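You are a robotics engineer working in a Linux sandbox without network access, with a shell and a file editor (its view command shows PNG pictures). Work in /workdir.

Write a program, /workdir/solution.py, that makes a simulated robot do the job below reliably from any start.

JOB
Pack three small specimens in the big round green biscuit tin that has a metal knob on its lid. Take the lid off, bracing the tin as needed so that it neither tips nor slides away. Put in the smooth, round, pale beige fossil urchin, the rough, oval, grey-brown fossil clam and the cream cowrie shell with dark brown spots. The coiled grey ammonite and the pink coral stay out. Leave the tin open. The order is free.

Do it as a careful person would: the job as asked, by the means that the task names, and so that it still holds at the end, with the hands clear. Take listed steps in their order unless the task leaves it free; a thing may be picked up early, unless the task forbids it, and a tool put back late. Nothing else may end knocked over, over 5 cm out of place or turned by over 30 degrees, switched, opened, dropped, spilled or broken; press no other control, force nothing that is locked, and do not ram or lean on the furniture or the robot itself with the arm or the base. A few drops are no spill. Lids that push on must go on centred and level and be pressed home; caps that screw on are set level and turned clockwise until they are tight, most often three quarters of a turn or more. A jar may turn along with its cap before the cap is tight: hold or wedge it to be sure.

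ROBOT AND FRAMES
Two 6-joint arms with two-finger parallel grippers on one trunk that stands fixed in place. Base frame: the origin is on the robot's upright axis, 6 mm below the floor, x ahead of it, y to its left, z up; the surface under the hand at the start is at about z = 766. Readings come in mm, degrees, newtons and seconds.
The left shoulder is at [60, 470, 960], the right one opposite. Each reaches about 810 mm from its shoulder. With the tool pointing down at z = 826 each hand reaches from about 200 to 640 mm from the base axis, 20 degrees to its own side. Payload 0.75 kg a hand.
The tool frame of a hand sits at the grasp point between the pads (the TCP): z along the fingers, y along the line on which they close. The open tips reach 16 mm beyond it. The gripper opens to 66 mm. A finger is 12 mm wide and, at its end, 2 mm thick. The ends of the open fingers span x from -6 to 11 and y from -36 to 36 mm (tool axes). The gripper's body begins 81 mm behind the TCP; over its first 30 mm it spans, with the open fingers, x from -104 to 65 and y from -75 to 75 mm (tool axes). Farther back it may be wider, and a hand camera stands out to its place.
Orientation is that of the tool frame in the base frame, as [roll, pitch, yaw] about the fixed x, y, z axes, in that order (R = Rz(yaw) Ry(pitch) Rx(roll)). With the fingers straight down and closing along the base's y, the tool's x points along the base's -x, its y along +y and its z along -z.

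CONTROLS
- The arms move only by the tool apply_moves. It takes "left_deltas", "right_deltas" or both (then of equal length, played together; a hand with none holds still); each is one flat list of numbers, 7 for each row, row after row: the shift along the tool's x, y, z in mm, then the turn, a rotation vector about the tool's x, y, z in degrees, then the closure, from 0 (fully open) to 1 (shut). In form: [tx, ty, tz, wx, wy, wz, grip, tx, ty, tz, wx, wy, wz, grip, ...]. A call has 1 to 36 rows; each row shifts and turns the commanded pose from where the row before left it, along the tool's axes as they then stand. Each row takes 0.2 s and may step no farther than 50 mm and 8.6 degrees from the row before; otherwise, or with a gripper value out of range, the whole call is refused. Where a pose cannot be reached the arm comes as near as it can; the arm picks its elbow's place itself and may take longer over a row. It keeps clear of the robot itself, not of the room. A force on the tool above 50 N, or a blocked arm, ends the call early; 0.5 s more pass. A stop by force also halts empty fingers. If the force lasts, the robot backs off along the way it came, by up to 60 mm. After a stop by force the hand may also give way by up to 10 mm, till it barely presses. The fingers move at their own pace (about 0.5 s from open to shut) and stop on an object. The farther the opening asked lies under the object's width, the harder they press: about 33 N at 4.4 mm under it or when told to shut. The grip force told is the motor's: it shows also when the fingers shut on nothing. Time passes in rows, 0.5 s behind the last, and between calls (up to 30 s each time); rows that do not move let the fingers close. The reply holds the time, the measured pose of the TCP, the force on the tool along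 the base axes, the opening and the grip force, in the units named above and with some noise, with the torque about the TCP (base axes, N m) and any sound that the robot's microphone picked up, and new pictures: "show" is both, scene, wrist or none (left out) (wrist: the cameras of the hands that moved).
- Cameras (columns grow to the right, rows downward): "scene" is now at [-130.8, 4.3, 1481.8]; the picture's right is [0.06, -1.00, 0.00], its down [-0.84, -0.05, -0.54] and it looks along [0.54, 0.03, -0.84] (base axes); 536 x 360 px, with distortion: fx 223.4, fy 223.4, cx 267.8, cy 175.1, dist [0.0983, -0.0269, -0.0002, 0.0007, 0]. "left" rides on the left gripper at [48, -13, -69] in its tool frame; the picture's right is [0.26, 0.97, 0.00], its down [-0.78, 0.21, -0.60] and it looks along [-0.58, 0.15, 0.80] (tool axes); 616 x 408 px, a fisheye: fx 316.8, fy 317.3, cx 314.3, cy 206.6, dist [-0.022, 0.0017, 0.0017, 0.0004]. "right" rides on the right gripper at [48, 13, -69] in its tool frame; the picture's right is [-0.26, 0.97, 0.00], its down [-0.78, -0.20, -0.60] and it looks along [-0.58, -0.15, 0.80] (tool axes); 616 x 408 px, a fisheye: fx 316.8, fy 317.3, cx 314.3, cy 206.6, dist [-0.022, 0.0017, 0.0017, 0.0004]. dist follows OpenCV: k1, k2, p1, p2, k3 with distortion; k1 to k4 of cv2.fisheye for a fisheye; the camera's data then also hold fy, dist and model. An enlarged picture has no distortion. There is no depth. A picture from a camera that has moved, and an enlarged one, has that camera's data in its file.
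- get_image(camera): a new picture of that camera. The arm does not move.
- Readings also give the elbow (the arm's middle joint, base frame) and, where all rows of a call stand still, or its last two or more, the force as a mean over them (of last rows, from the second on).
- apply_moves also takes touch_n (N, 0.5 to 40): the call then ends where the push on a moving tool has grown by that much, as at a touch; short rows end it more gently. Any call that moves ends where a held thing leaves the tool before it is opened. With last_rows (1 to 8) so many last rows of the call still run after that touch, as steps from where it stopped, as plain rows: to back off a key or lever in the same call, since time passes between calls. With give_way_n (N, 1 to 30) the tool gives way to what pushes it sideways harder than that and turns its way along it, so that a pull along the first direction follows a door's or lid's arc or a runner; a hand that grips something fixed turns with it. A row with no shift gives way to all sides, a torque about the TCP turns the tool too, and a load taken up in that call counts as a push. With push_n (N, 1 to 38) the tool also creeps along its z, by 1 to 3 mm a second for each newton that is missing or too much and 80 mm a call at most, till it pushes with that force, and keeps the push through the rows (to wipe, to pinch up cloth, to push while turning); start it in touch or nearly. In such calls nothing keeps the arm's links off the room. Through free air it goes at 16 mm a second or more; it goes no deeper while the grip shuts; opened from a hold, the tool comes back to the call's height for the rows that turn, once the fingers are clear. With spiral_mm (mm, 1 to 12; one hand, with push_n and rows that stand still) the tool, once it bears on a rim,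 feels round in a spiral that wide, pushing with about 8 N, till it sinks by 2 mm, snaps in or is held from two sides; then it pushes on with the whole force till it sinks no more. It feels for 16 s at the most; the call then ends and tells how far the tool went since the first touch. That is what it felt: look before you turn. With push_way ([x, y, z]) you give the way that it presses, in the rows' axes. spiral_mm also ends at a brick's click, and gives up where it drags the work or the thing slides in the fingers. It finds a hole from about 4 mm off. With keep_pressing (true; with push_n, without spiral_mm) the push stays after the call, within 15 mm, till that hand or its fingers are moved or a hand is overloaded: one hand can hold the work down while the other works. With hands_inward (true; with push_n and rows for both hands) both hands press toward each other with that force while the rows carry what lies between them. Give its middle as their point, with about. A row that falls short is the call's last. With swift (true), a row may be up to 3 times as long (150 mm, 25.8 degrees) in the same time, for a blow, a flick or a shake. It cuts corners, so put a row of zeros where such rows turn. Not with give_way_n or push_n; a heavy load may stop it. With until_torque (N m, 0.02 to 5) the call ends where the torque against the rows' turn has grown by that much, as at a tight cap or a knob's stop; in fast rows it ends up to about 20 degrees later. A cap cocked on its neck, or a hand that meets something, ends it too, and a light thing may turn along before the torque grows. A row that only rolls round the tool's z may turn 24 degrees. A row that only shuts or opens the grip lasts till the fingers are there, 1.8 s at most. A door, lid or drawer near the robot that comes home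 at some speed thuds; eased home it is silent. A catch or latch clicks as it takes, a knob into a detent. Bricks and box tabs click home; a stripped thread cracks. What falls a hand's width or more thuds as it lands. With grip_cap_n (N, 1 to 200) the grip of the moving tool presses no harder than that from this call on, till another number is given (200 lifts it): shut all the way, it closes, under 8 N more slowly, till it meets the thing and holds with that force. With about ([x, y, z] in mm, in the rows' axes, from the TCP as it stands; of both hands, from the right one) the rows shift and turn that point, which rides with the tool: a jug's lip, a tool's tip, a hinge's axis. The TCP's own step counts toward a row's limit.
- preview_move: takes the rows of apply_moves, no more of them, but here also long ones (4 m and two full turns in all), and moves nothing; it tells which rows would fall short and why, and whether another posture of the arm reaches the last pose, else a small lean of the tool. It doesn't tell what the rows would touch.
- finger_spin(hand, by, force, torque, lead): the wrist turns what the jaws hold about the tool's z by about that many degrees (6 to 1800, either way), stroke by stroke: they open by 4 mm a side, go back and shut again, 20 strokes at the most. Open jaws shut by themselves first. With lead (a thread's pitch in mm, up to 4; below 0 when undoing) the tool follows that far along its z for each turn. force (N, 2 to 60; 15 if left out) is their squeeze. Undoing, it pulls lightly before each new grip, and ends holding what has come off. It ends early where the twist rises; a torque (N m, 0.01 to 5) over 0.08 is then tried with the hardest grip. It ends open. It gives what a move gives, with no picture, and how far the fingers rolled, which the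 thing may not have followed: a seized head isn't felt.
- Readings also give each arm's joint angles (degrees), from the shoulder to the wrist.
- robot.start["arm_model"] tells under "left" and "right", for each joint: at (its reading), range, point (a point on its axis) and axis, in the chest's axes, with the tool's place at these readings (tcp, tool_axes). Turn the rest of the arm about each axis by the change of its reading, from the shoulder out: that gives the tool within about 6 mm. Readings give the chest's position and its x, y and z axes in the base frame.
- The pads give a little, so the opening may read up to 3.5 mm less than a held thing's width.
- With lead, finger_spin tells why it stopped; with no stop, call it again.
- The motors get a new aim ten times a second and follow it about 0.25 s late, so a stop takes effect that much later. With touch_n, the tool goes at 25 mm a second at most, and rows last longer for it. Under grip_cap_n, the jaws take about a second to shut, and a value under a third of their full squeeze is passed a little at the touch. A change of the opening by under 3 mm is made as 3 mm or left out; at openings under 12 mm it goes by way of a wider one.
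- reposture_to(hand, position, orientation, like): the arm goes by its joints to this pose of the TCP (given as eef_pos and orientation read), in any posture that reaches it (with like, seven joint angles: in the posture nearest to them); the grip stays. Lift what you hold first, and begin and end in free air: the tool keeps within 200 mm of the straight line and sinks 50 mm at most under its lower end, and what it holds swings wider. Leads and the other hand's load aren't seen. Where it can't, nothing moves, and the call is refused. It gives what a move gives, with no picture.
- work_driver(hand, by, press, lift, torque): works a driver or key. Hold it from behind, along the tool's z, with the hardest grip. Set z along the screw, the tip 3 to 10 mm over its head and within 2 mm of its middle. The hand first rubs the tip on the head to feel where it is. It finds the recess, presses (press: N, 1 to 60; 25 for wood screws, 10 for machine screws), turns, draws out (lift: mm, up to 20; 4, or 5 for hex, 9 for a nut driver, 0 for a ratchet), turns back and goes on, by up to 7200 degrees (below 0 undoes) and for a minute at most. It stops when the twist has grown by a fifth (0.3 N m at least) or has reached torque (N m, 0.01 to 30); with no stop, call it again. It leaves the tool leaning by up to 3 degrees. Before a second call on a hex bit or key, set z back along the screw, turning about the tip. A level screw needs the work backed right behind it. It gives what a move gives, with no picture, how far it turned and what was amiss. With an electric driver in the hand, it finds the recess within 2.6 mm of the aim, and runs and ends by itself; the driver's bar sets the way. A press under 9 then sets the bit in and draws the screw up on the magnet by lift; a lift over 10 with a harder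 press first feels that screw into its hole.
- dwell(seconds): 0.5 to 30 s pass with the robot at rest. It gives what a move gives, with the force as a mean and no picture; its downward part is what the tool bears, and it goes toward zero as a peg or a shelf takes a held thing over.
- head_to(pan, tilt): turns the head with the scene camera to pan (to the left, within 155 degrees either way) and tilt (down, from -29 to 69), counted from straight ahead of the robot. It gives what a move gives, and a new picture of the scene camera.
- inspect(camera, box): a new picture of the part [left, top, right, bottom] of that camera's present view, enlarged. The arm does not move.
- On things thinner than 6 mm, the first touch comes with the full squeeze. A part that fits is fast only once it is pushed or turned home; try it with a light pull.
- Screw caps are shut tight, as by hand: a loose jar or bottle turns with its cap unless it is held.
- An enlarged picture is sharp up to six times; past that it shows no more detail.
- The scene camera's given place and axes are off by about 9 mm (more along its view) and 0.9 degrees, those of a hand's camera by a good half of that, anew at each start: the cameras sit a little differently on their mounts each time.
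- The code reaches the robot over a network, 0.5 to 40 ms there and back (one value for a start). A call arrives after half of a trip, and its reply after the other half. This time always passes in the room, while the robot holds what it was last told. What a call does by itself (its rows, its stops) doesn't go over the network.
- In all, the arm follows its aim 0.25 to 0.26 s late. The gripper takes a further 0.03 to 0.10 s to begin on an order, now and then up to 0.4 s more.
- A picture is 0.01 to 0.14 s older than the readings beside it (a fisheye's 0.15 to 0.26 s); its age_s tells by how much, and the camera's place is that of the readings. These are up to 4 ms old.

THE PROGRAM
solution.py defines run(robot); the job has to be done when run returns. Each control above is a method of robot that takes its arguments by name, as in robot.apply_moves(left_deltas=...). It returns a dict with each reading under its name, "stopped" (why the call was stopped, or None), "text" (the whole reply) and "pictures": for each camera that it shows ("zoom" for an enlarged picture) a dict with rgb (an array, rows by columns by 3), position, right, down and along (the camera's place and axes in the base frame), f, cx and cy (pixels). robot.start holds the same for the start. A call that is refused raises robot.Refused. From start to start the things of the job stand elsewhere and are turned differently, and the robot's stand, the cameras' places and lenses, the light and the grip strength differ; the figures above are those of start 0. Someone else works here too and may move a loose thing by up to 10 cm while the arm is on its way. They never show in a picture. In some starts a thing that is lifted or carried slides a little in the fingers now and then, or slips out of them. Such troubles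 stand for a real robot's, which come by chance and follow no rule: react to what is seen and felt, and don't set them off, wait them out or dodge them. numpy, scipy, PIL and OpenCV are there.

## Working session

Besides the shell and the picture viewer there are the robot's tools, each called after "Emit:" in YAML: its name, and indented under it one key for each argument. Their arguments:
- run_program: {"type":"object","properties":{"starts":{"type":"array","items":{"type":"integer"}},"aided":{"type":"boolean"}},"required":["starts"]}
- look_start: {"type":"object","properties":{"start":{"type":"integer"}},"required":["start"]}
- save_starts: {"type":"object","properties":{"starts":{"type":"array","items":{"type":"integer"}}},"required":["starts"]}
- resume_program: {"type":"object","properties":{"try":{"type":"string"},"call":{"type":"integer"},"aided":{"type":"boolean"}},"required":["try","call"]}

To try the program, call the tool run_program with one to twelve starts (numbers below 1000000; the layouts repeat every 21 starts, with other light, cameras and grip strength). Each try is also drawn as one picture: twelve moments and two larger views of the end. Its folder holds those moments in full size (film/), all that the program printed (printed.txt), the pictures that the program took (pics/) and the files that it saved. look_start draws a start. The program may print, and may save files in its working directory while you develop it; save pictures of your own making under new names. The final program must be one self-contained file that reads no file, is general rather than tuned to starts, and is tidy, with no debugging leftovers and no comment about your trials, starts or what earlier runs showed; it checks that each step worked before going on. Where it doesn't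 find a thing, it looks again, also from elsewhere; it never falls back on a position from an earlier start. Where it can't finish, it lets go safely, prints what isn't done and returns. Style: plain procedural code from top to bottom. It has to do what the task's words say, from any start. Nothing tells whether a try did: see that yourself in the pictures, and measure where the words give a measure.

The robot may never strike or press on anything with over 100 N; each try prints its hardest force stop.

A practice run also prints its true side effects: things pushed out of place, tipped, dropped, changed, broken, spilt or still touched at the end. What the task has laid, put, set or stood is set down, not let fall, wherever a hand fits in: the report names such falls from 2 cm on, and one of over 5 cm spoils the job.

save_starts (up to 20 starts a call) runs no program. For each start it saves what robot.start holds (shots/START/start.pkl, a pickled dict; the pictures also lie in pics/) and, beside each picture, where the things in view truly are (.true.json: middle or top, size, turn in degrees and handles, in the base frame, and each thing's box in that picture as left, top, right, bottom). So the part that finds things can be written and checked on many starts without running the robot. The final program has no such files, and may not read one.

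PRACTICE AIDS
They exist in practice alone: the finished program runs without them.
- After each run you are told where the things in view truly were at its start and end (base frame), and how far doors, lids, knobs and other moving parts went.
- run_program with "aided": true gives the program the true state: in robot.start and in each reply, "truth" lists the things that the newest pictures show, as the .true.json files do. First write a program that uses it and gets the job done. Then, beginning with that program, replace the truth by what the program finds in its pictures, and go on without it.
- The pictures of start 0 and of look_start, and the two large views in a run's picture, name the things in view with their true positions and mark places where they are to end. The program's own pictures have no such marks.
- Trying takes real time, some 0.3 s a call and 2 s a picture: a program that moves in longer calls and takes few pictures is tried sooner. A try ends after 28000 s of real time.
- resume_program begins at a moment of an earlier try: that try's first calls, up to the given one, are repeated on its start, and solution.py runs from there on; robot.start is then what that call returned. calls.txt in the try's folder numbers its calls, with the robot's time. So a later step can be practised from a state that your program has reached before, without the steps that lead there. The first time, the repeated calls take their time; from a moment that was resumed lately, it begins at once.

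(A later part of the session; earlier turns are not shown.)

```bash
cd /workdir/dev; wc -l c*.py dbg.py; cat dbg.py; cat mk.sh show.sh ed.py
```

```text
   190 c1_geom.py
   160 c2_move.py
   108 c3_cam.py
   251 c4_outline.py
   238 c5_find.py
   166 c6_plan.py
   326 c7_job.py
  1439 core.py
    85 dbg.py
  2963 total

# ================= practice harness
import sys, copy, pickle, traceback, types, json
DBG = {"log": [], "lines": [], "views": [], "truth": {}, "job": None}
NAMES = {"urchin": "fossil urchin", "clam": "fossil clam", "cowrie": "cowrie shell", "tin": "round tin", "shut tin": "round tin", "rim": "round tin", "lid": "lid", "knob": "lid"}
np.set_printoptions(suppress=True, precision=1, linewidth=200)
def say(*a): DBG["lines"].append("%3d " % (len(DBG["log"]) - 1) + " ".join(("%.2f" % x if isinstance(x, (float, np.floating)) else str(x)) for x in a))
def report(job, view, name, result):
    DBG["job"] = job
    if (name in SPECIMENS and sys._getframe(3).f_code.co_name == "try_as") or (not result and view["shows"].mean() < .2 and "tin" in name): return result
    im = view["rgb"][..., ::-1].copy(); im[view["clear"] == 0] = im[view["clear"] == 0] // 2 + np.array([60, 0, 0], np.uint8)
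    k = 190 / im.shape[0]; im = cv2.resize(im, (190, 190), interpolation=cv2.INTER_AREA)
    for p, s in zip(view["edge"], view["shows"]):
        if s: cv2.circle(im, tuple(int(v) for v in (p + .5) * k), 0, (0, 0, 255) if result else (255, 255, 0), -1)
    cv2.putText(im, "%d %s %s %.2f" % (len(DBG["log"]) - 1, view["cam"]["by"][0], name, view["score"]), (2, 12), 0, .42, (255, 255, 255))
    DBG["views"].append(im)
    t = DBG["truth"].get(NAMES.get(name)); err = ""
    if t:
        if name in SPECIMENS:
            m, h, y = specimen_body(job, name); err = "err %s size %s yaw %.0f" % (m - t["centre"], 2 * h - t["size"], wrap(y - t["yaw"], 180))
        elif name in ("lid", "knob"): err = "err %s knob %s" % (knob_place(job) - t["handles"][0], known(job, "knob"))
        else: err = "err %s r,h %s" % (known(job, "tin")[:2] - t["centre"][:2], known(job, "tin")[2:])
        err += " desk %.1f" % (desk_height(job) - DBG["desk"])
    say("  see", view["cam"]["by"], name, "OK" if result else "FAIL", "sc %.2f vis %.2f sur %.1f res %.2f" % (view["score"], view["shows"].mean(), view.get("surprise", 0), np.median(abs(view.get("left", 0)))), err)
    return result
def note_looks(job, view, size, spots, roughness, tone, ground, costs):
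    say("  looks", known(job, "stranger")[:2], size, "spots %.2f rough %.3f" % (spots, roughness), "%.2f %.2f %.2f" % tuple(tone), {k: round(float(v), 1) for k, v in costs.items()})
    DBG.setdefault("looks", []).append(dict({k: v for k, v in view.items() if k != "cam"}, by=view["cam"]["by"], state=known(job, "stranger"), call=len(DBG["log"]) - 1, tin=known(job, "tin")))
def note_room(job, cams, grid, plain, room):
    im = top_view(job, cams[-1], known(job, "tin"), 0, 780, 3.0)[1][..., ::-1].copy()
    for m, c in ((plain, (255, 255, 0)), (room > 45, (0, 255, 255)), (room > 109, (0, 0, 255))):
        cv2.drawContours(im, cv2.findContours(m.astype(np.uint8), 1, 1)[0], -1, c)
    DBG["rooms"] = DBG.get("rooms", 0) + 1; cv2.imwrite("room%d.png" % DBG["rooms"], im.transpose(1, 0, 2)[::-1, ::-1])
def take_truth(r):
    for t in r.get("truth", []):
        if "size" in t: DBG["truth"][t["name"]] = t
        if t["name"] == "round tin": DBG.setdefault("desk", t["foot_top_z"][0])
def pack_reply(r):
    r = dict(r); r["pictures"] = {k: dict(p, rgb=cv2.imencode(".png", np.ascontiguousarray(p["rgb"]), [cv2.IMWRITE_PNG_COMPRESSION, 1])[1]) for k, p in r.get("pictures", {}).items()}
    return r
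def proxy(robot):
    P = types.SimpleNamespace(start=robot.start, Refused=robot.Refused)
    DBG["log"].append(("start", {}, pack_reply(robot.start))); take_truth(robot.start)
    def mk(n):
        def f(**kw):
            r = getattr(robot, n)(**kw); DBG["log"].append((n, kw, pack_reply(r))); take_truth(r)
            odd = [l for l in r["text"].split("\n") if not l.startswith(("time", "left_", "right_", "chest", "head", "stops so far", "left joints", "right joints"))]
            if n == "apply_moves" and (odd or r["stopped"]): say("!!", r["stopped"], [o for o in odd if o != r["stopped"]])
            return r
        return f
    for n in ("apply_moves", "get_image", "inspect", "head_to", "dwell", "reposture_to", "preview_move"): setattr(P, n, mk(n))
    return P
def held_truth(job, hand):
    p, R = hand_pose(job, hand)
    for t in job["now"].get("truth", []):
        if t["name"] in NAMES.values() and t["name"] != "round tin":
            c = t.get("handles", [t["centre"]])[0]
            if np.linalg.norm(c - p) < 40: return "| %s %s foot %.0f tilt %s" % (t["name"][-6:], ((c - p) @ R).round(0), t["foot_top_z"][0] - DBG["desk"], t["tilt"])
    return ""
_move, _run, _open = move, run, set_opening
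def move(job, hand, *aims, **kw):
    ok = _move(job, hand, *aims, **kw); DBG["job"] = job
    say("move", hand[0], "t%.0f" % job["now"]["time"], np.array(aims[-1]).round(0), "off", hand_aim(job, hand) - aims[-1], "F", np.array(job["now"][hand + "_wrist_force"]).round(0), "g", opening(job, hand), held_truth(job, hand))
    return ok
_measure, _bare = measure, bare_desk
def frozen(job):
    return {k: copy.deepcopy(job[k]) for k in ("x", "cov", "slots", "arms", "found", "open")}
def measure(job, cam, name, search, **kw):
    rec = dict(job=frozen(job), cam=cam, name=name, search=search, kw=kw, call=len(DBG["log"]) - 1, truth=dict(DBG["truth"]))
    v = _measure(job, cam, name, search, **kw); rec["ok"] = bool(v); DBG.setdefault("meas", []).append(rec); return v
def bare_desk(job, cams):
    DBG.setdefault("meas", []).append(dict(job=frozen(job), cams=list(cams), name="desk", truth=dict(DBG["truth"]))); return _bare(job, cams)
def set_opening(job, hand, width, **kw):
    w = _open(job, hand, width, **kw); say("grip", hand[0], float(width), "->", w, job["now"][hand + "_grip_force"]); return w
def run(robot):
    try: _run(proxy(robot))
    except Exception:
        say(traceback.format_exc()); raise
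    finally:
        pickle.dump(DBG["log"], open("log.pkl", "wb")); open("dbg.txt", "w").write("\n".join(DBG["lines"]) + "\n")
        pickle.dump(DBG.get("meas", []), open("meas.pkl", "wb"))
        V = DBG["views"]
        for i in range(0, len(V), 50):
            v = V[i:i + 50]; v += [np.zeros_like(V[0])] * (-len(v) % 10)
            cv2.imwrite("views%d.png" % (i // 50), np.vstack([np.hstack(v[j:j + 10]) for j in range(0, len(v), 10)]))
cd /workdir/dev; cat c1_geom.py c2_move.py c3_cam.py c4_outline.py c5_find.py c6_plan.py c7_job.py > core.py; cat core.py dbg.py > ../solution.py; python3 -c "import ast;ast.parse(open('/workdir/solution.py').read())"
# usage: show.sh start [regex] [from] [to]
d=$(ls -d /workdir/runs/*_start$1 | tail -1); echo $d
sed -e 's/  */ /g' -e 's/\[ /[/g' -e 's/\. / /g' -e 's/\.\]/]/g' -e 's/np.float64//g' $d/dbg.txt | awk -v a=${3:-0} -v b=${4:-99999} '$1+0>=a && $1+0<=b' | grep -E "${2:-.}" | cut -c1-190
def sub(f,a,b):
    s=open(f).read(); assert s.count(a)==1,(f,a,s.count(a)); open(f,'w').write(s.replace(a,b))
def fn(f,name,new):
    import re
    s=open(f).read(); m=re.search(r'^def %s\(.*?(?=^\S|\Z)'%name,s,re.S|re.M); assert m,(f,name)
    open(f,'w').write(s[:m.start()]+(new.strip('\n')+'\n\n\n' if new else '')+s[m.end():])
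```

```bash
cd /workdir/dev; cat c1_geom.py c2_move.py c3_cam.py
```

```text
"""Open the round green biscuit tin and pack the urchin, the clam and the cowrie in it.

Lengths are in mm, angles in degrees.  An "aim" is a true pose of a hand: [x, y, z, tilt, lean, spin], with the
tool tilted away from its shoulder, leant sideways and spun about its own axis.  One Kalman filter, fed with
outlines traced in the pictures, holds the desk's height, the things, and the errors of the arms and cameras.
"""
import cv2
import numpy as np
from scipy.ndimage import map_coordinates
from scipy.optimize import minimize
from scipy.spatial.transform import Rotation

SHOULDER = {"left": np.array([60.0, 470.0, 960.0]), "right": np.array([60.0, -470.0, 960.0])}
OTHER = {"left": "right", "right": "left"}
UPPER_ARM, UPPER_ARM_BEND, FOREARM, HAND = 305.87, 11.23, 300.0, 199.7
JOINT_LOW = np.array([-170.0, -100.0, 30.0, -85.0, -100.0, -172.0])
JOINT_HIGH = np.array([170.0, 69.8, 172.0, 85.0, 123.0, 172.0])
JOINT_PLAY = np.array([0.15, 1.3, 0.45, 0.15, 0.3, 0.3])
JOINT_NOISE = np.array([0.08, 0.1, 0.2, 0.2, 0.2, 0.2])
TOOL_DOWN = np.diag([-1.0, 1.0, -1.0])
TOOL_AHEAD = np.array([[0.0, 0.0, 1.0], [0.0, 1.0, 0.0], [-1.0, 0.0, 0.0]])
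UP = np.array([0.0, 0.0, 1.0])
FULL_OPENING = 66.0
LID_GRIP, SPECIMEN_GRIP = 200, 12
TRAVEL_HEIGHT = 140.0
LEAST_ELBOW_BEND = 36.0
TIP_OUTLINE = np.array([[17.4, 39.5, -15.0], [8.7, 32.6, 15.8], [-1.2, 32.6, 15.8], [-10.5, 34.9, -15.0]])


# ---------------------------------------------------------------- geometry and kinematics

def unit(v):
    return v / np.linalg.norm(v, axis=-1, keepdims=True)


def turn(x=0.0, y=0.0, z=0.0):
    """Rotation matrix of a rotation vector in degrees."""
    return cv2.Rodrigues(np.radians(np.array([x, y, z], float)))[0]


def circle(count):
    angle = np.arange(count) * 2 * np.pi / count
    return np.c_[np.cos(angle), np.sin(angle)]


def ring(radius, z, count=96):
    return np.c_[radius * circle(count), np.full(count, z)]


def bearing(v):
    return np.degrees(np.arctan2(v[1], v[0]))


def apart(a, b):
    """Distance seen from above."""
    return np.linalg.norm(np.asarray(a)[..., :2] - np.asarray(b)[..., :2], axis=-1)


def wrap(angle, period=360.0):
    return (angle + period / 2) % period - period / 2


def forward(hand, q):
    waist = turn(z=q[0])
    forearm = waist @ turn(y=q[1] + q[2] - 90)
    axes = forearm @ turn(x=q[3]) @ turn(y=q[4]) @ turn(x=q[5]) @ TOOL_AHEAD
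    elbow = SHOULDER[hand] + waist @ turn(y=q[1] + UPPER_ARM_BEND) @ UP * UPPER_ARM
    return elbow + FOREARM * forearm[:, 0] + HAND * axes[:, 2], axes


def inverse(hand, place, axes, damping=0.1):
    """Joint angles for a tool pose; the damping keeps the forearm from rolling over when the wrist is straight."""
    along = axes[:, 2]
    for _ in range(2):
        wrist = place - HAND * along - SHOULDER[hand]
        span = np.clip(np.linalg.norm(wrist), 50.0, UPPER_ARM + FOREARM - 1e-6)
        lift = np.arccos((span ** 2 + UPPER_ARM ** 2 - FOREARM ** 2) / (2 * span * UPPER_ARM))
        bend = np.arccos((span ** 2 - UPPER_ARM ** 2 - FOREARM ** 2) / (2 * UPPER_ARM * FOREARM))
        shoulder = 90 - UPPER_ARM_BEND - np.degrees(lift + np.arctan2(wrist[2], np.hypot(wrist[0], wrist[1])))
        elbow = UPPER_ARM_BEND + np.degrees(bend)
        forearm = turn(z=bearing(wrist)) @ turn(y=shoulder + elbow - 90)
        t = forearm.T @ axes[:, 2]
        roll = np.arctan2(-t[1] * t[2], t[2] ** 2 + damping ** 2)
        pitch = np.degrees(np.arctan2(t[1] * np.sin(roll) - t[2] * np.cos(roll), t[0]))
        flange = forearm @ turn(x=np.degrees(roll)) @ turn(y=pitch)
        along = flange[:, 0]
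    spin = bearing((flange.T @ axes[:, 1])[1:])
    return np.array([bearing(wrist), shoulder, elbow, np.degrees(roll), pitch, spin])


def aim_axes(hand, aim):
    return turn(z=bearing(aim[:3] - SHOULDER[hand])) @ turn(y=-aim[3]) @ turn(x=aim[4]) @ turn(z=aim[5]) @ TOOL_DOWN


def aim_of(hand, place, axes):
    local = turn(z=-bearing(place - SHOULDER[hand])) @ axes @ TOOL_DOWN
    return np.r_[place, Rotation.from_matrix(local).as_euler("YXZ", degrees=True) * [-1, 1, 1]]


def read_pose(reply, hand):
    axes = Rotation.from_euler("xyz", reply[hand + "_orientation"], degrees=True).as_matrix()
    return np.array(reply[hand + "_eef_pos"], float), axes


def read_joints(reply, hand):
    return inverse(hand, *read_pose(reply, hand), damping=0.005)


# ---------------------------------------------------------------- the filter

def believe(job, name, mean, spread):
    """Start a block of unknowns in the filter, or start it anew."""
    if name not in job["slots"]:
        job["slots"][name] = len(job["x"]) + np.arange(len(mean))
        job["x"] = np.pad(job["x"], (0, len(mean)))
        job["cov"] = np.pad(job["cov"], (0, len(mean)))
    slots = job["slots"][name]
    job["x"][slots] = mean
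    job["cov"][slots, :] = job["cov"][:, slots] = 0.0
    doubt(job, name, spread)


def doubt(job, name, spread):
    """Add uncertainty to the first unknowns of a block."""
    slots = job["slots"][name][:len(spread)]
    job["cov"][slots, slots] += np.square(spread)


def known(job, name, x=None):
    return (job["x"] if x is None else x)[job["slots"][name]]


def desk_height(job, x=None):
    return known(job, "desk", x)[0]


def fitted(job, prior_cov, names, misfit, trust, tolerances):
    """Iterated Kalman update that discounts misfits over each tolerance in turn: state, covariance and cost."""
    slots = np.concatenate([job["slots"][name] for name in names])
    prior, cross = job["x"], prior_cov[:, slots]
    cov = cross[slots]
    x = prior.copy()
    for tolerance in tolerances:
        left = misfit(x)
        slope = np.array([misfit(x + 0.02 * step) - left for step in np.eye(len(x))[slots]]).T / 0.02
        weights = trust / (1 + (left / tolerance) ** 2) ** 2
        information = slope.T @ (weights[:, None] * slope)
        gain = np.linalg.inv(np.eye(len(slots)) + information @ cov)
        pull = gain @ slope.T @ (weights * (slope @ (x - prior)[slots] - left))
        x = prior + cross @ pull
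    new_cov = prior_cov - cross @ gain @ information @ cross.T
    return x, (new_cov + new_cov.T) / 2, pull @ cov @ pull + weights @ misfit(x) ** 2


def true_pose(job, hand, q, x=None):
    """Where the tool truly is at these joint readings: base shift and turn, joint offsets, tool shift and turn."""
    error = known(job, hand, x)
    place, axes = forward(hand, q + error[6:12])
    base = turn(*error[3:6])
    place = SHOULDER[hand] + error[:3] + base @ (place + axes @ error[12:15] - SHOULDER[hand])
    return place, base @ axes @ turn(*error[15:18])


def joints_for(job, hand, aim):
    """The joint readings at which the tool truly is at this aim."""
    error = known(job, hand)
    base = turn(*error[3:6])
    axes = base.T @ aim_axes(hand, aim) @ turn(*error[15:18]).T
    place = SHOULDER[hand] + base.T @ (aim[:3] - error[:3] - SHOULDER[hand]) - axes @ error[12:15]
    return inverse(hand, place, axes) - error[6:12]


def reachable(job, hand, aim, spare=1.0):
    q = joints_for(job, hand, aim)
    return bool(np.all(q > JOINT_LOW + spare * np.array([5, 5, 12, 25, 5, 4]))
                and np.all(q < JOINT_HIGH - spare * np.array([5, 2.5, 10, 25, 5, 4])))


def hand_pose(job, hand):
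    return true_pose(job, hand, read_joints(job["now"], hand))


def hand_aim(job, hand):
    return aim_of(hand, *hand_pose(job, hand))


def opening(job, hand):
    return job["now"][hand + "_grip_width"]


# ---------------------------------------------------------------- moving

def play(job, hand, steps, **options):
    """Play rows of shifts and turns; False if the call was cut short."""
    arm = job["arms"][hand]
    for first in range(0, len(steps), 36):
        rows = [float(v) for step in steps[first:first + 36] for v in (*step, arm["closure"])]
        reply = job["now"] = job["robot"].apply_moves(**{hand + "_deltas": rows}, **options)
        job["popped"] |= "pop" in reply["text"].partition("heard")[2]
        if reply["stopped"] or "out of reach" in reply["text"]:
            arm["command"] = read_pose(reply, hand)
            return False
    return True


def steps_to(arm, place, axes):
    """Rows that take the commanded pose on to this one."""
    old_place, old_axes = arm["command"]
    twist = np.degrees(Rotation.from_matrix(old_axes.T @ axes).as_rotvec())
    count = int(max(np.linalg.norm(place - old_place) / 48, np.linalg.norm(twist) / 8.3)) + 1
    arm["command"] = (place, axes)
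    return [np.r_[(old_axes @ turn(*twist * i / count)).T @ (place - old_place), twist] / count for i in range(count)]


def learn_lag(arm, way, lag, gone, joints):
    """Update each joint's sag and friction from the lag that it was left with after moving this way."""
    for joint in joints:
        cov, row = arm["lag cov"][joint], np.array([1.0, way[joint]])
        extra = lag[joint] - row @ arm["lag"][joint]
        if gone[joint] > JOINT_NOISE[joint] or extra * way[joint] > 0:
            gain = cov @ row / (row @ cov @ row + JOINT_NOISE[joint] ** 2)
            arm["lag"][joint] += gain * np.clip(extra, -2, 2)
            cov -= np.outer(gain, row @ cov)
    arm["lag"] = np.c_[np.clip(arm["lag"][:, 0], -2.5, 2.5), np.clip(arm["lag"][:, 1], 0, 2 * JOINT_PLAY)]


def eased(job, hand, aim):
    """The aim, kept off the arm's base and tilted so that neither the elbow nor the wrist is quite straight."""
    out = aim[:2] - SHOULDER[hand][:2]
    aim = np.r_[aim[:2] + max(215 - np.linalg.norm(out), 0) * unit(out), aim[2:]]
    if joints_for(job, hand, aim)[2] < LEAST_ELBOW_BEND:
        for step in 32 / 2 ** np.arange(9):
            if joints_for(job, hand, aim + np.r_[0, 0, 0, step, 0, 0])[2] < LEAST_ELBOW_BEND:
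                aim[3] += step
    wrist = joints_for(job, hand, aim)[4]
    if abs(wrist) < 3.5:
        aim[3] += (wrist - np.copysign(3.5, wrist)) / 1.3
    return aim


def glide(job, hand, corners, pace, free):
    """Play one path at about pace mm a row, leading each joint by the lag that it has shown in free air."""
    arm = job["arms"][hand]
    legs = np.diff(corners, axis=0)
    elbow = np.diff([joints_for(job, hand, corner)[2] for corner in corners])
    lengths = np.max([np.linalg.norm(legs[:, :3], axis=1), 5 * np.linalg.norm(legs[:, 3:], axis=1), 6 * abs(elbow)], axis=0)
    marks = np.r_[0, np.cumsum(lengths + 1e-6)]
    count = int(marks[-1] / pace) + 3
    speeds = np.minimum(np.minimum(np.arange(1, count + 1) / 2, np.arange(count, 0, -1) ** 2 / 9), 1)
    q = turned = read_joints(job["now"], hand)
    way, steps = arm["way"], []
    for mark in marks[-1] * np.cumsum(speeds) / speeds.sum():
        goal = joints_for(job, hand, eased(job, hand, np.array([np.interp(mark, marks, column) for column in corners.T])))
        moving = abs(goal - q) > JOINT_NOISE
        turned = np.where(moving & (np.sign(goal - q) != way), q, turned)
        way, q = np.where(moving, np.sign(goal - q), way), np.where(moving, goal, q)
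        command = np.clip(goal + arm["lag"][:, 0] + way * arm["lag"][:, 1], JOINT_LOW, JOINT_HIGH)
        steps += steps_to(arm, *forward(hand, command))
    arrived = play(job, hand, steps + [np.zeros(6)])
    arm["lag cov"][:, 0, 0] += (0.1 * JOINT_PLAY * (1 + min(marks[-1], 300) / 100)) ** 2
    if arrived and free:
        q = read_joints(job["now"], hand)
        learn_lag(arm, way, command - q, way * (q - turned), range(6) if abs(q[4]) > 20 else (0, 1, 2, 4))
    arm["way"] = way
    doubt(job, hand, np.full(3, 0.3 + min(marks[-1], 400) / 400))
    return arrived


def move(job, hand, *aims, pace=35.0, free=True):
    """Go through the aims; False if the hand met something or lost its load.

    A stretched arm reads its own friction as a large force, so a stop there is followed by one slower try.
    """
    corners = np.array([hand_aim(job, hand), *aims], float)
    path = [eased(job, hand, aim) for a, b in zip(corners, corners[1:]) for aim in np.linspace(a, b, 9)[1:]]
    path = np.array([corners[0], *path])
    if glide(job, hand, path, pace, free):
        return True
    stop = job["now"]["stopped"] or ""
    if "left the tool" in stop or ("force" in stop and read_joints(job["now"], hand)[2] > 65):
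        return False
    here = hand_aim(job, hand)
    nearest = np.argmin(np.linalg.norm(path - here, axis=1))
    return glide(job, hand, np.array([here, *path[nearest:]]), pace / 2, free)


def settle(job, hand, aim, within=1.5, pace=20.0):
    """Move to the aim and correct what is left over."""
    for _ in range(3):
        if not move(job, hand, aim, pace=pace):
            return False
        if np.linalg.norm(hand_pose(job, hand)[0] - aim[:3]) < within:
            break
    return True


def relax(job, hand):
    """Take the push off a hand by commanding it to where it is."""
    arm = job["arms"][hand]
    command = np.clip(read_joints(job["now"], hand) + arm["lag"][:, 0], JOINT_LOW, JOINT_HIGH)
    arm["way"] = np.zeros(6)
    play(job, hand, steps_to(arm, *forward(hand, command)))


def set_opening(job, hand, width, **options):
    job["arms"][hand]["closure"] = float(np.clip(1 - width / FULL_OPENING, 0, 1))
    play(job, hand, [np.zeros(6)] * 4, **options)
    return opening(job, hand)


def raised(aim, by):
    return aim + np.r_[0, 0, by, 0, 0, 0]


def at_height(aim, z):
    return raised(aim, z - aim[2])


def backed(hand, aim, by):
    """The aim drawn back along the tool's own axis."""
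    axes = aim_axes(hand, aim)
    return aim_of(hand, aim[:3] - by * axes[:, 2], axes)


def aim_with(hand, axes, point, offset):
    """The aim that brings a point of the tool frame, the offset, to a point in the room."""
    return aim_of(hand, point - axes @ offset, axes)


def looking_at(job, hand, point, offset, spin=0.0):
    """The least tilted aim within reach that has a point of the room at this offset in the tool frame."""
    options = [aim_with(hand, aim_axes(hand, np.r_[point, tilt, 0, spin]), point, offset) for tilt in range(0, 60, 2)]
    return next((option for option in options if reachable(job, hand, option, 0.6)), options[-1])


def travel(job, hand, aim, pace=35.0):
    """Go to an aim by way of a height that clears the tin and all else on the desk."""
    here = hand_aim(job, hand)
    safe = desk_height(job) + TRAVEL_HEIGHT
    over = [at_height(end, safe) for end in (here, aim) if end[2] < safe - 3]
    return move(job, hand, *over, aim, pace=pace)


def park(job, hand):
    """Draw the hand up and back toward its shoulder, out of the scene camera's sight of the work."""
    place = SHOULDER[hand] + turn(z=job["arms"][hand]["rest bearing"]) @ [300, 0, 190]
    if np.linalg.norm(hand_pose(job, hand)[0] - place) > 40:
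        travel(job, hand, np.r_[place, 0, 0, 0])


# ---------------------------------------------------------------- cameras

def lens_factor(cam, r):
    terms = cam["dist"][:4] if cam["fisheye"] else cam["dist"][:2]
    return 1 + sum(k * r ** (2 * i + 2) for i, k in enumerate(terms))


def to_pixels(cam, rays):
    """Pixels of rays given in the camera's own axes."""
    side = np.hypot(rays[..., 0], rays[..., 1]) + 1e-9
    r = np.arctan2(side, rays[..., 2])
    if not cam["fisheye"]:
        r = np.tan(np.minimum(r, 1.08))
    return rays[..., :2] * (r * lens_factor(cam, r) / side)[..., None] * cam["focal"] + cam["centre"]


def camera_pose(job, cam, x=None):
    """The camera's true place and axes."""
    if cam["by"] == "scene":
        error = known(job, "scene", x)
        return cam["place"] + cam["axes"] @ error[:3], cam["axes"] @ turn(*error[3:])
    place, axes = true_pose(job, cam["by"], cam["joints"], x)
    return place + axes @ (cam["place"] + job["arms"][cam["by"]]["mount"]), axes @ cam["axes"]


def project(job, cam, points):
    place, axes = camera_pose(job, cam)
    return to_pixels(cam, (points - place) @ axes)


def blot(mask, pixels, margin):
    """Clear the convex hull of these pixels, and a margin round it, from a mask."""
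    hull = cv2.convexHull(np.clip(pixels, -5000, 5000).astype(np.int32))
    cv2.fillConvexPoly(mask, hull, 0)
    cv2.polylines(mask, [hull], True, 0, 2 * int(margin) + 1)


def camera_of(job, by, picture):
    """A picture with its camera's data; a hand camera's place and axes are kept in the tool frame."""
    cam = {"by": by, "rgb": np.ascontiguousarray(picture["rgb"], np.uint8),
           "place": np.array(picture["position"], float),
           "axes": np.array([picture["right"], picture["down"], picture["along"]], float).T,
           "focal": np.array([picture["f"], picture.get("fy", picture["f"])], float),
           "centre": np.array([picture["cx"], picture["cy"]], float),
           "dist": picture.get("dist", ()), "fisheye": picture.get("model") == "fisheye"}
    cam["clear"] = np.pad(np.ones(np.array(cam["rgb"].shape[:2]) - 4, np.uint8), 2)
    if by != "scene":
        place, axes = read_pose(job["now"], by)
        cam.update(place=axes.T @ (cam["place"] - place), axes=axes.T @ cam["axes"], joints=read_joints(job["now"], by))
        rows, columns = np.indices(cam["clear"].shape)
        cam["clear"][np.hypot(columns - cam["centre"][0], rows - cam["centre"][1]) > 1.03 * cam["focal"][0]] = 0
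        for part in (*fingers(opening(job, by)), *job["arms"][by]["load"]):
            blot(cam["clear"], to_pixels(cam, (part - cam["place"] - job["arms"][by]["mount"]) @ cam["axes"]), 5)
    return cam


def snap(job, by):
    return camera_of(job, by, job["robot"].get_image(camera=by)["pictures"][by])


def zoom(job, point, reach):
    """An enlarged scene picture that shows about reach mm to all sides of a point."""
    cam = job["scene"]
    size = np.array(cam["rgb"].shape[1::-1])
    place, axes = camera_pose(job, cam)
    half = size * np.clip(reach * cam["focal"][0] / max((point - place) @ axes[:, 2], 1.0) / size[1], 1 / 16, 0.5)
    middle = np.clip(project(job, cam, point), half, size - half)
    box = [int(v) for v in np.r_[middle - half, middle + half]]
    return camera_of(job, "scene", job["robot"].inspect(camera="scene", box=box)["pictures"]["zoom"])


def fingers(width):
    """Points on the two fingers, in the tool frame."""
    z = np.linspace(16, -81, 15)
    levels = [-81, -55, -40, -15, 16]
    front, back = np.interp(z, levels, [21, 28, 27, 18, 9]), np.interp(z, levels, [-22, -22, -19, -11, -2])
    inner = np.full(len(z), width / 2)
    outer = inner + np.interp(z, levels, [26, 26, 25, 15, 2.5])
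    finger = np.vstack([np.c_[x, y, z] for x in (front, back) for y in (inner, outer)])
    return finger, finger * [1, -1, 1]


def calibrate_mount(job, hand, cams):
    """Find how far the hand camera sits from its given place, by where the open fingertips show."""
    share = np.linspace(0.15, 0.85, 10)[:, None]
    tips = [np.vstack([a + share * (b - a) for a, b in zip(line, line[1:])])
            for line in (TIP_OUTLINE, TIP_OUTLINE * [1, -1, 1])]
    cam, outward = cams[0], []
    for tip in tips:
        pixels = to_pixels(cam, (tip - cam["place"]) @ cam["axes"])
        normals = unit(np.gradient(pixels.reshape(3, -1, 2), axis=1).reshape(-1, 2))[:, ::-1] * [1, -1]
        outward.append(normals * np.sign(np.sum((pixels - pixels.mean(0)) * normals, axis=1))[:, None])
    points, outward = np.vstack(tips), np.vstack(outward)
    picture = cv2.GaussianBlur(np.mean([c["rgb"].max(axis=2) for c in cams], axis=0), (0, 0), 0.8)

    def contrast(shift, gap):
        pixels = to_pixels(cam, (points - cam["place"] - shift[..., None, :]) @ cam["axes"])
        outer, inner = (map_coordinates(picture, (pixels + side * outward).T[::-1], order=1).T for side in (gap, -gap))
        return np.arcsinh((outer - inner) / 15).mean(axis=-1)

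    shifts = np.mgrid[-14:14.1:0.8, -12:12.1:0.8, -18:18.1:1.2].reshape(3, -1).T
    best = shifts[np.argmax(contrast(shifts, 2.5))]
    simplex = best + np.vstack([np.zeros(3), 0.6 * np.eye(3)])
    fit = minimize(lambda shift: -contrast(shift, 1.2), best, method="Nelder-Mead", options={"initial_simplex": simplex})
    job["arms"][hand]["mount"] = fit.x
    return -fit.fun
```

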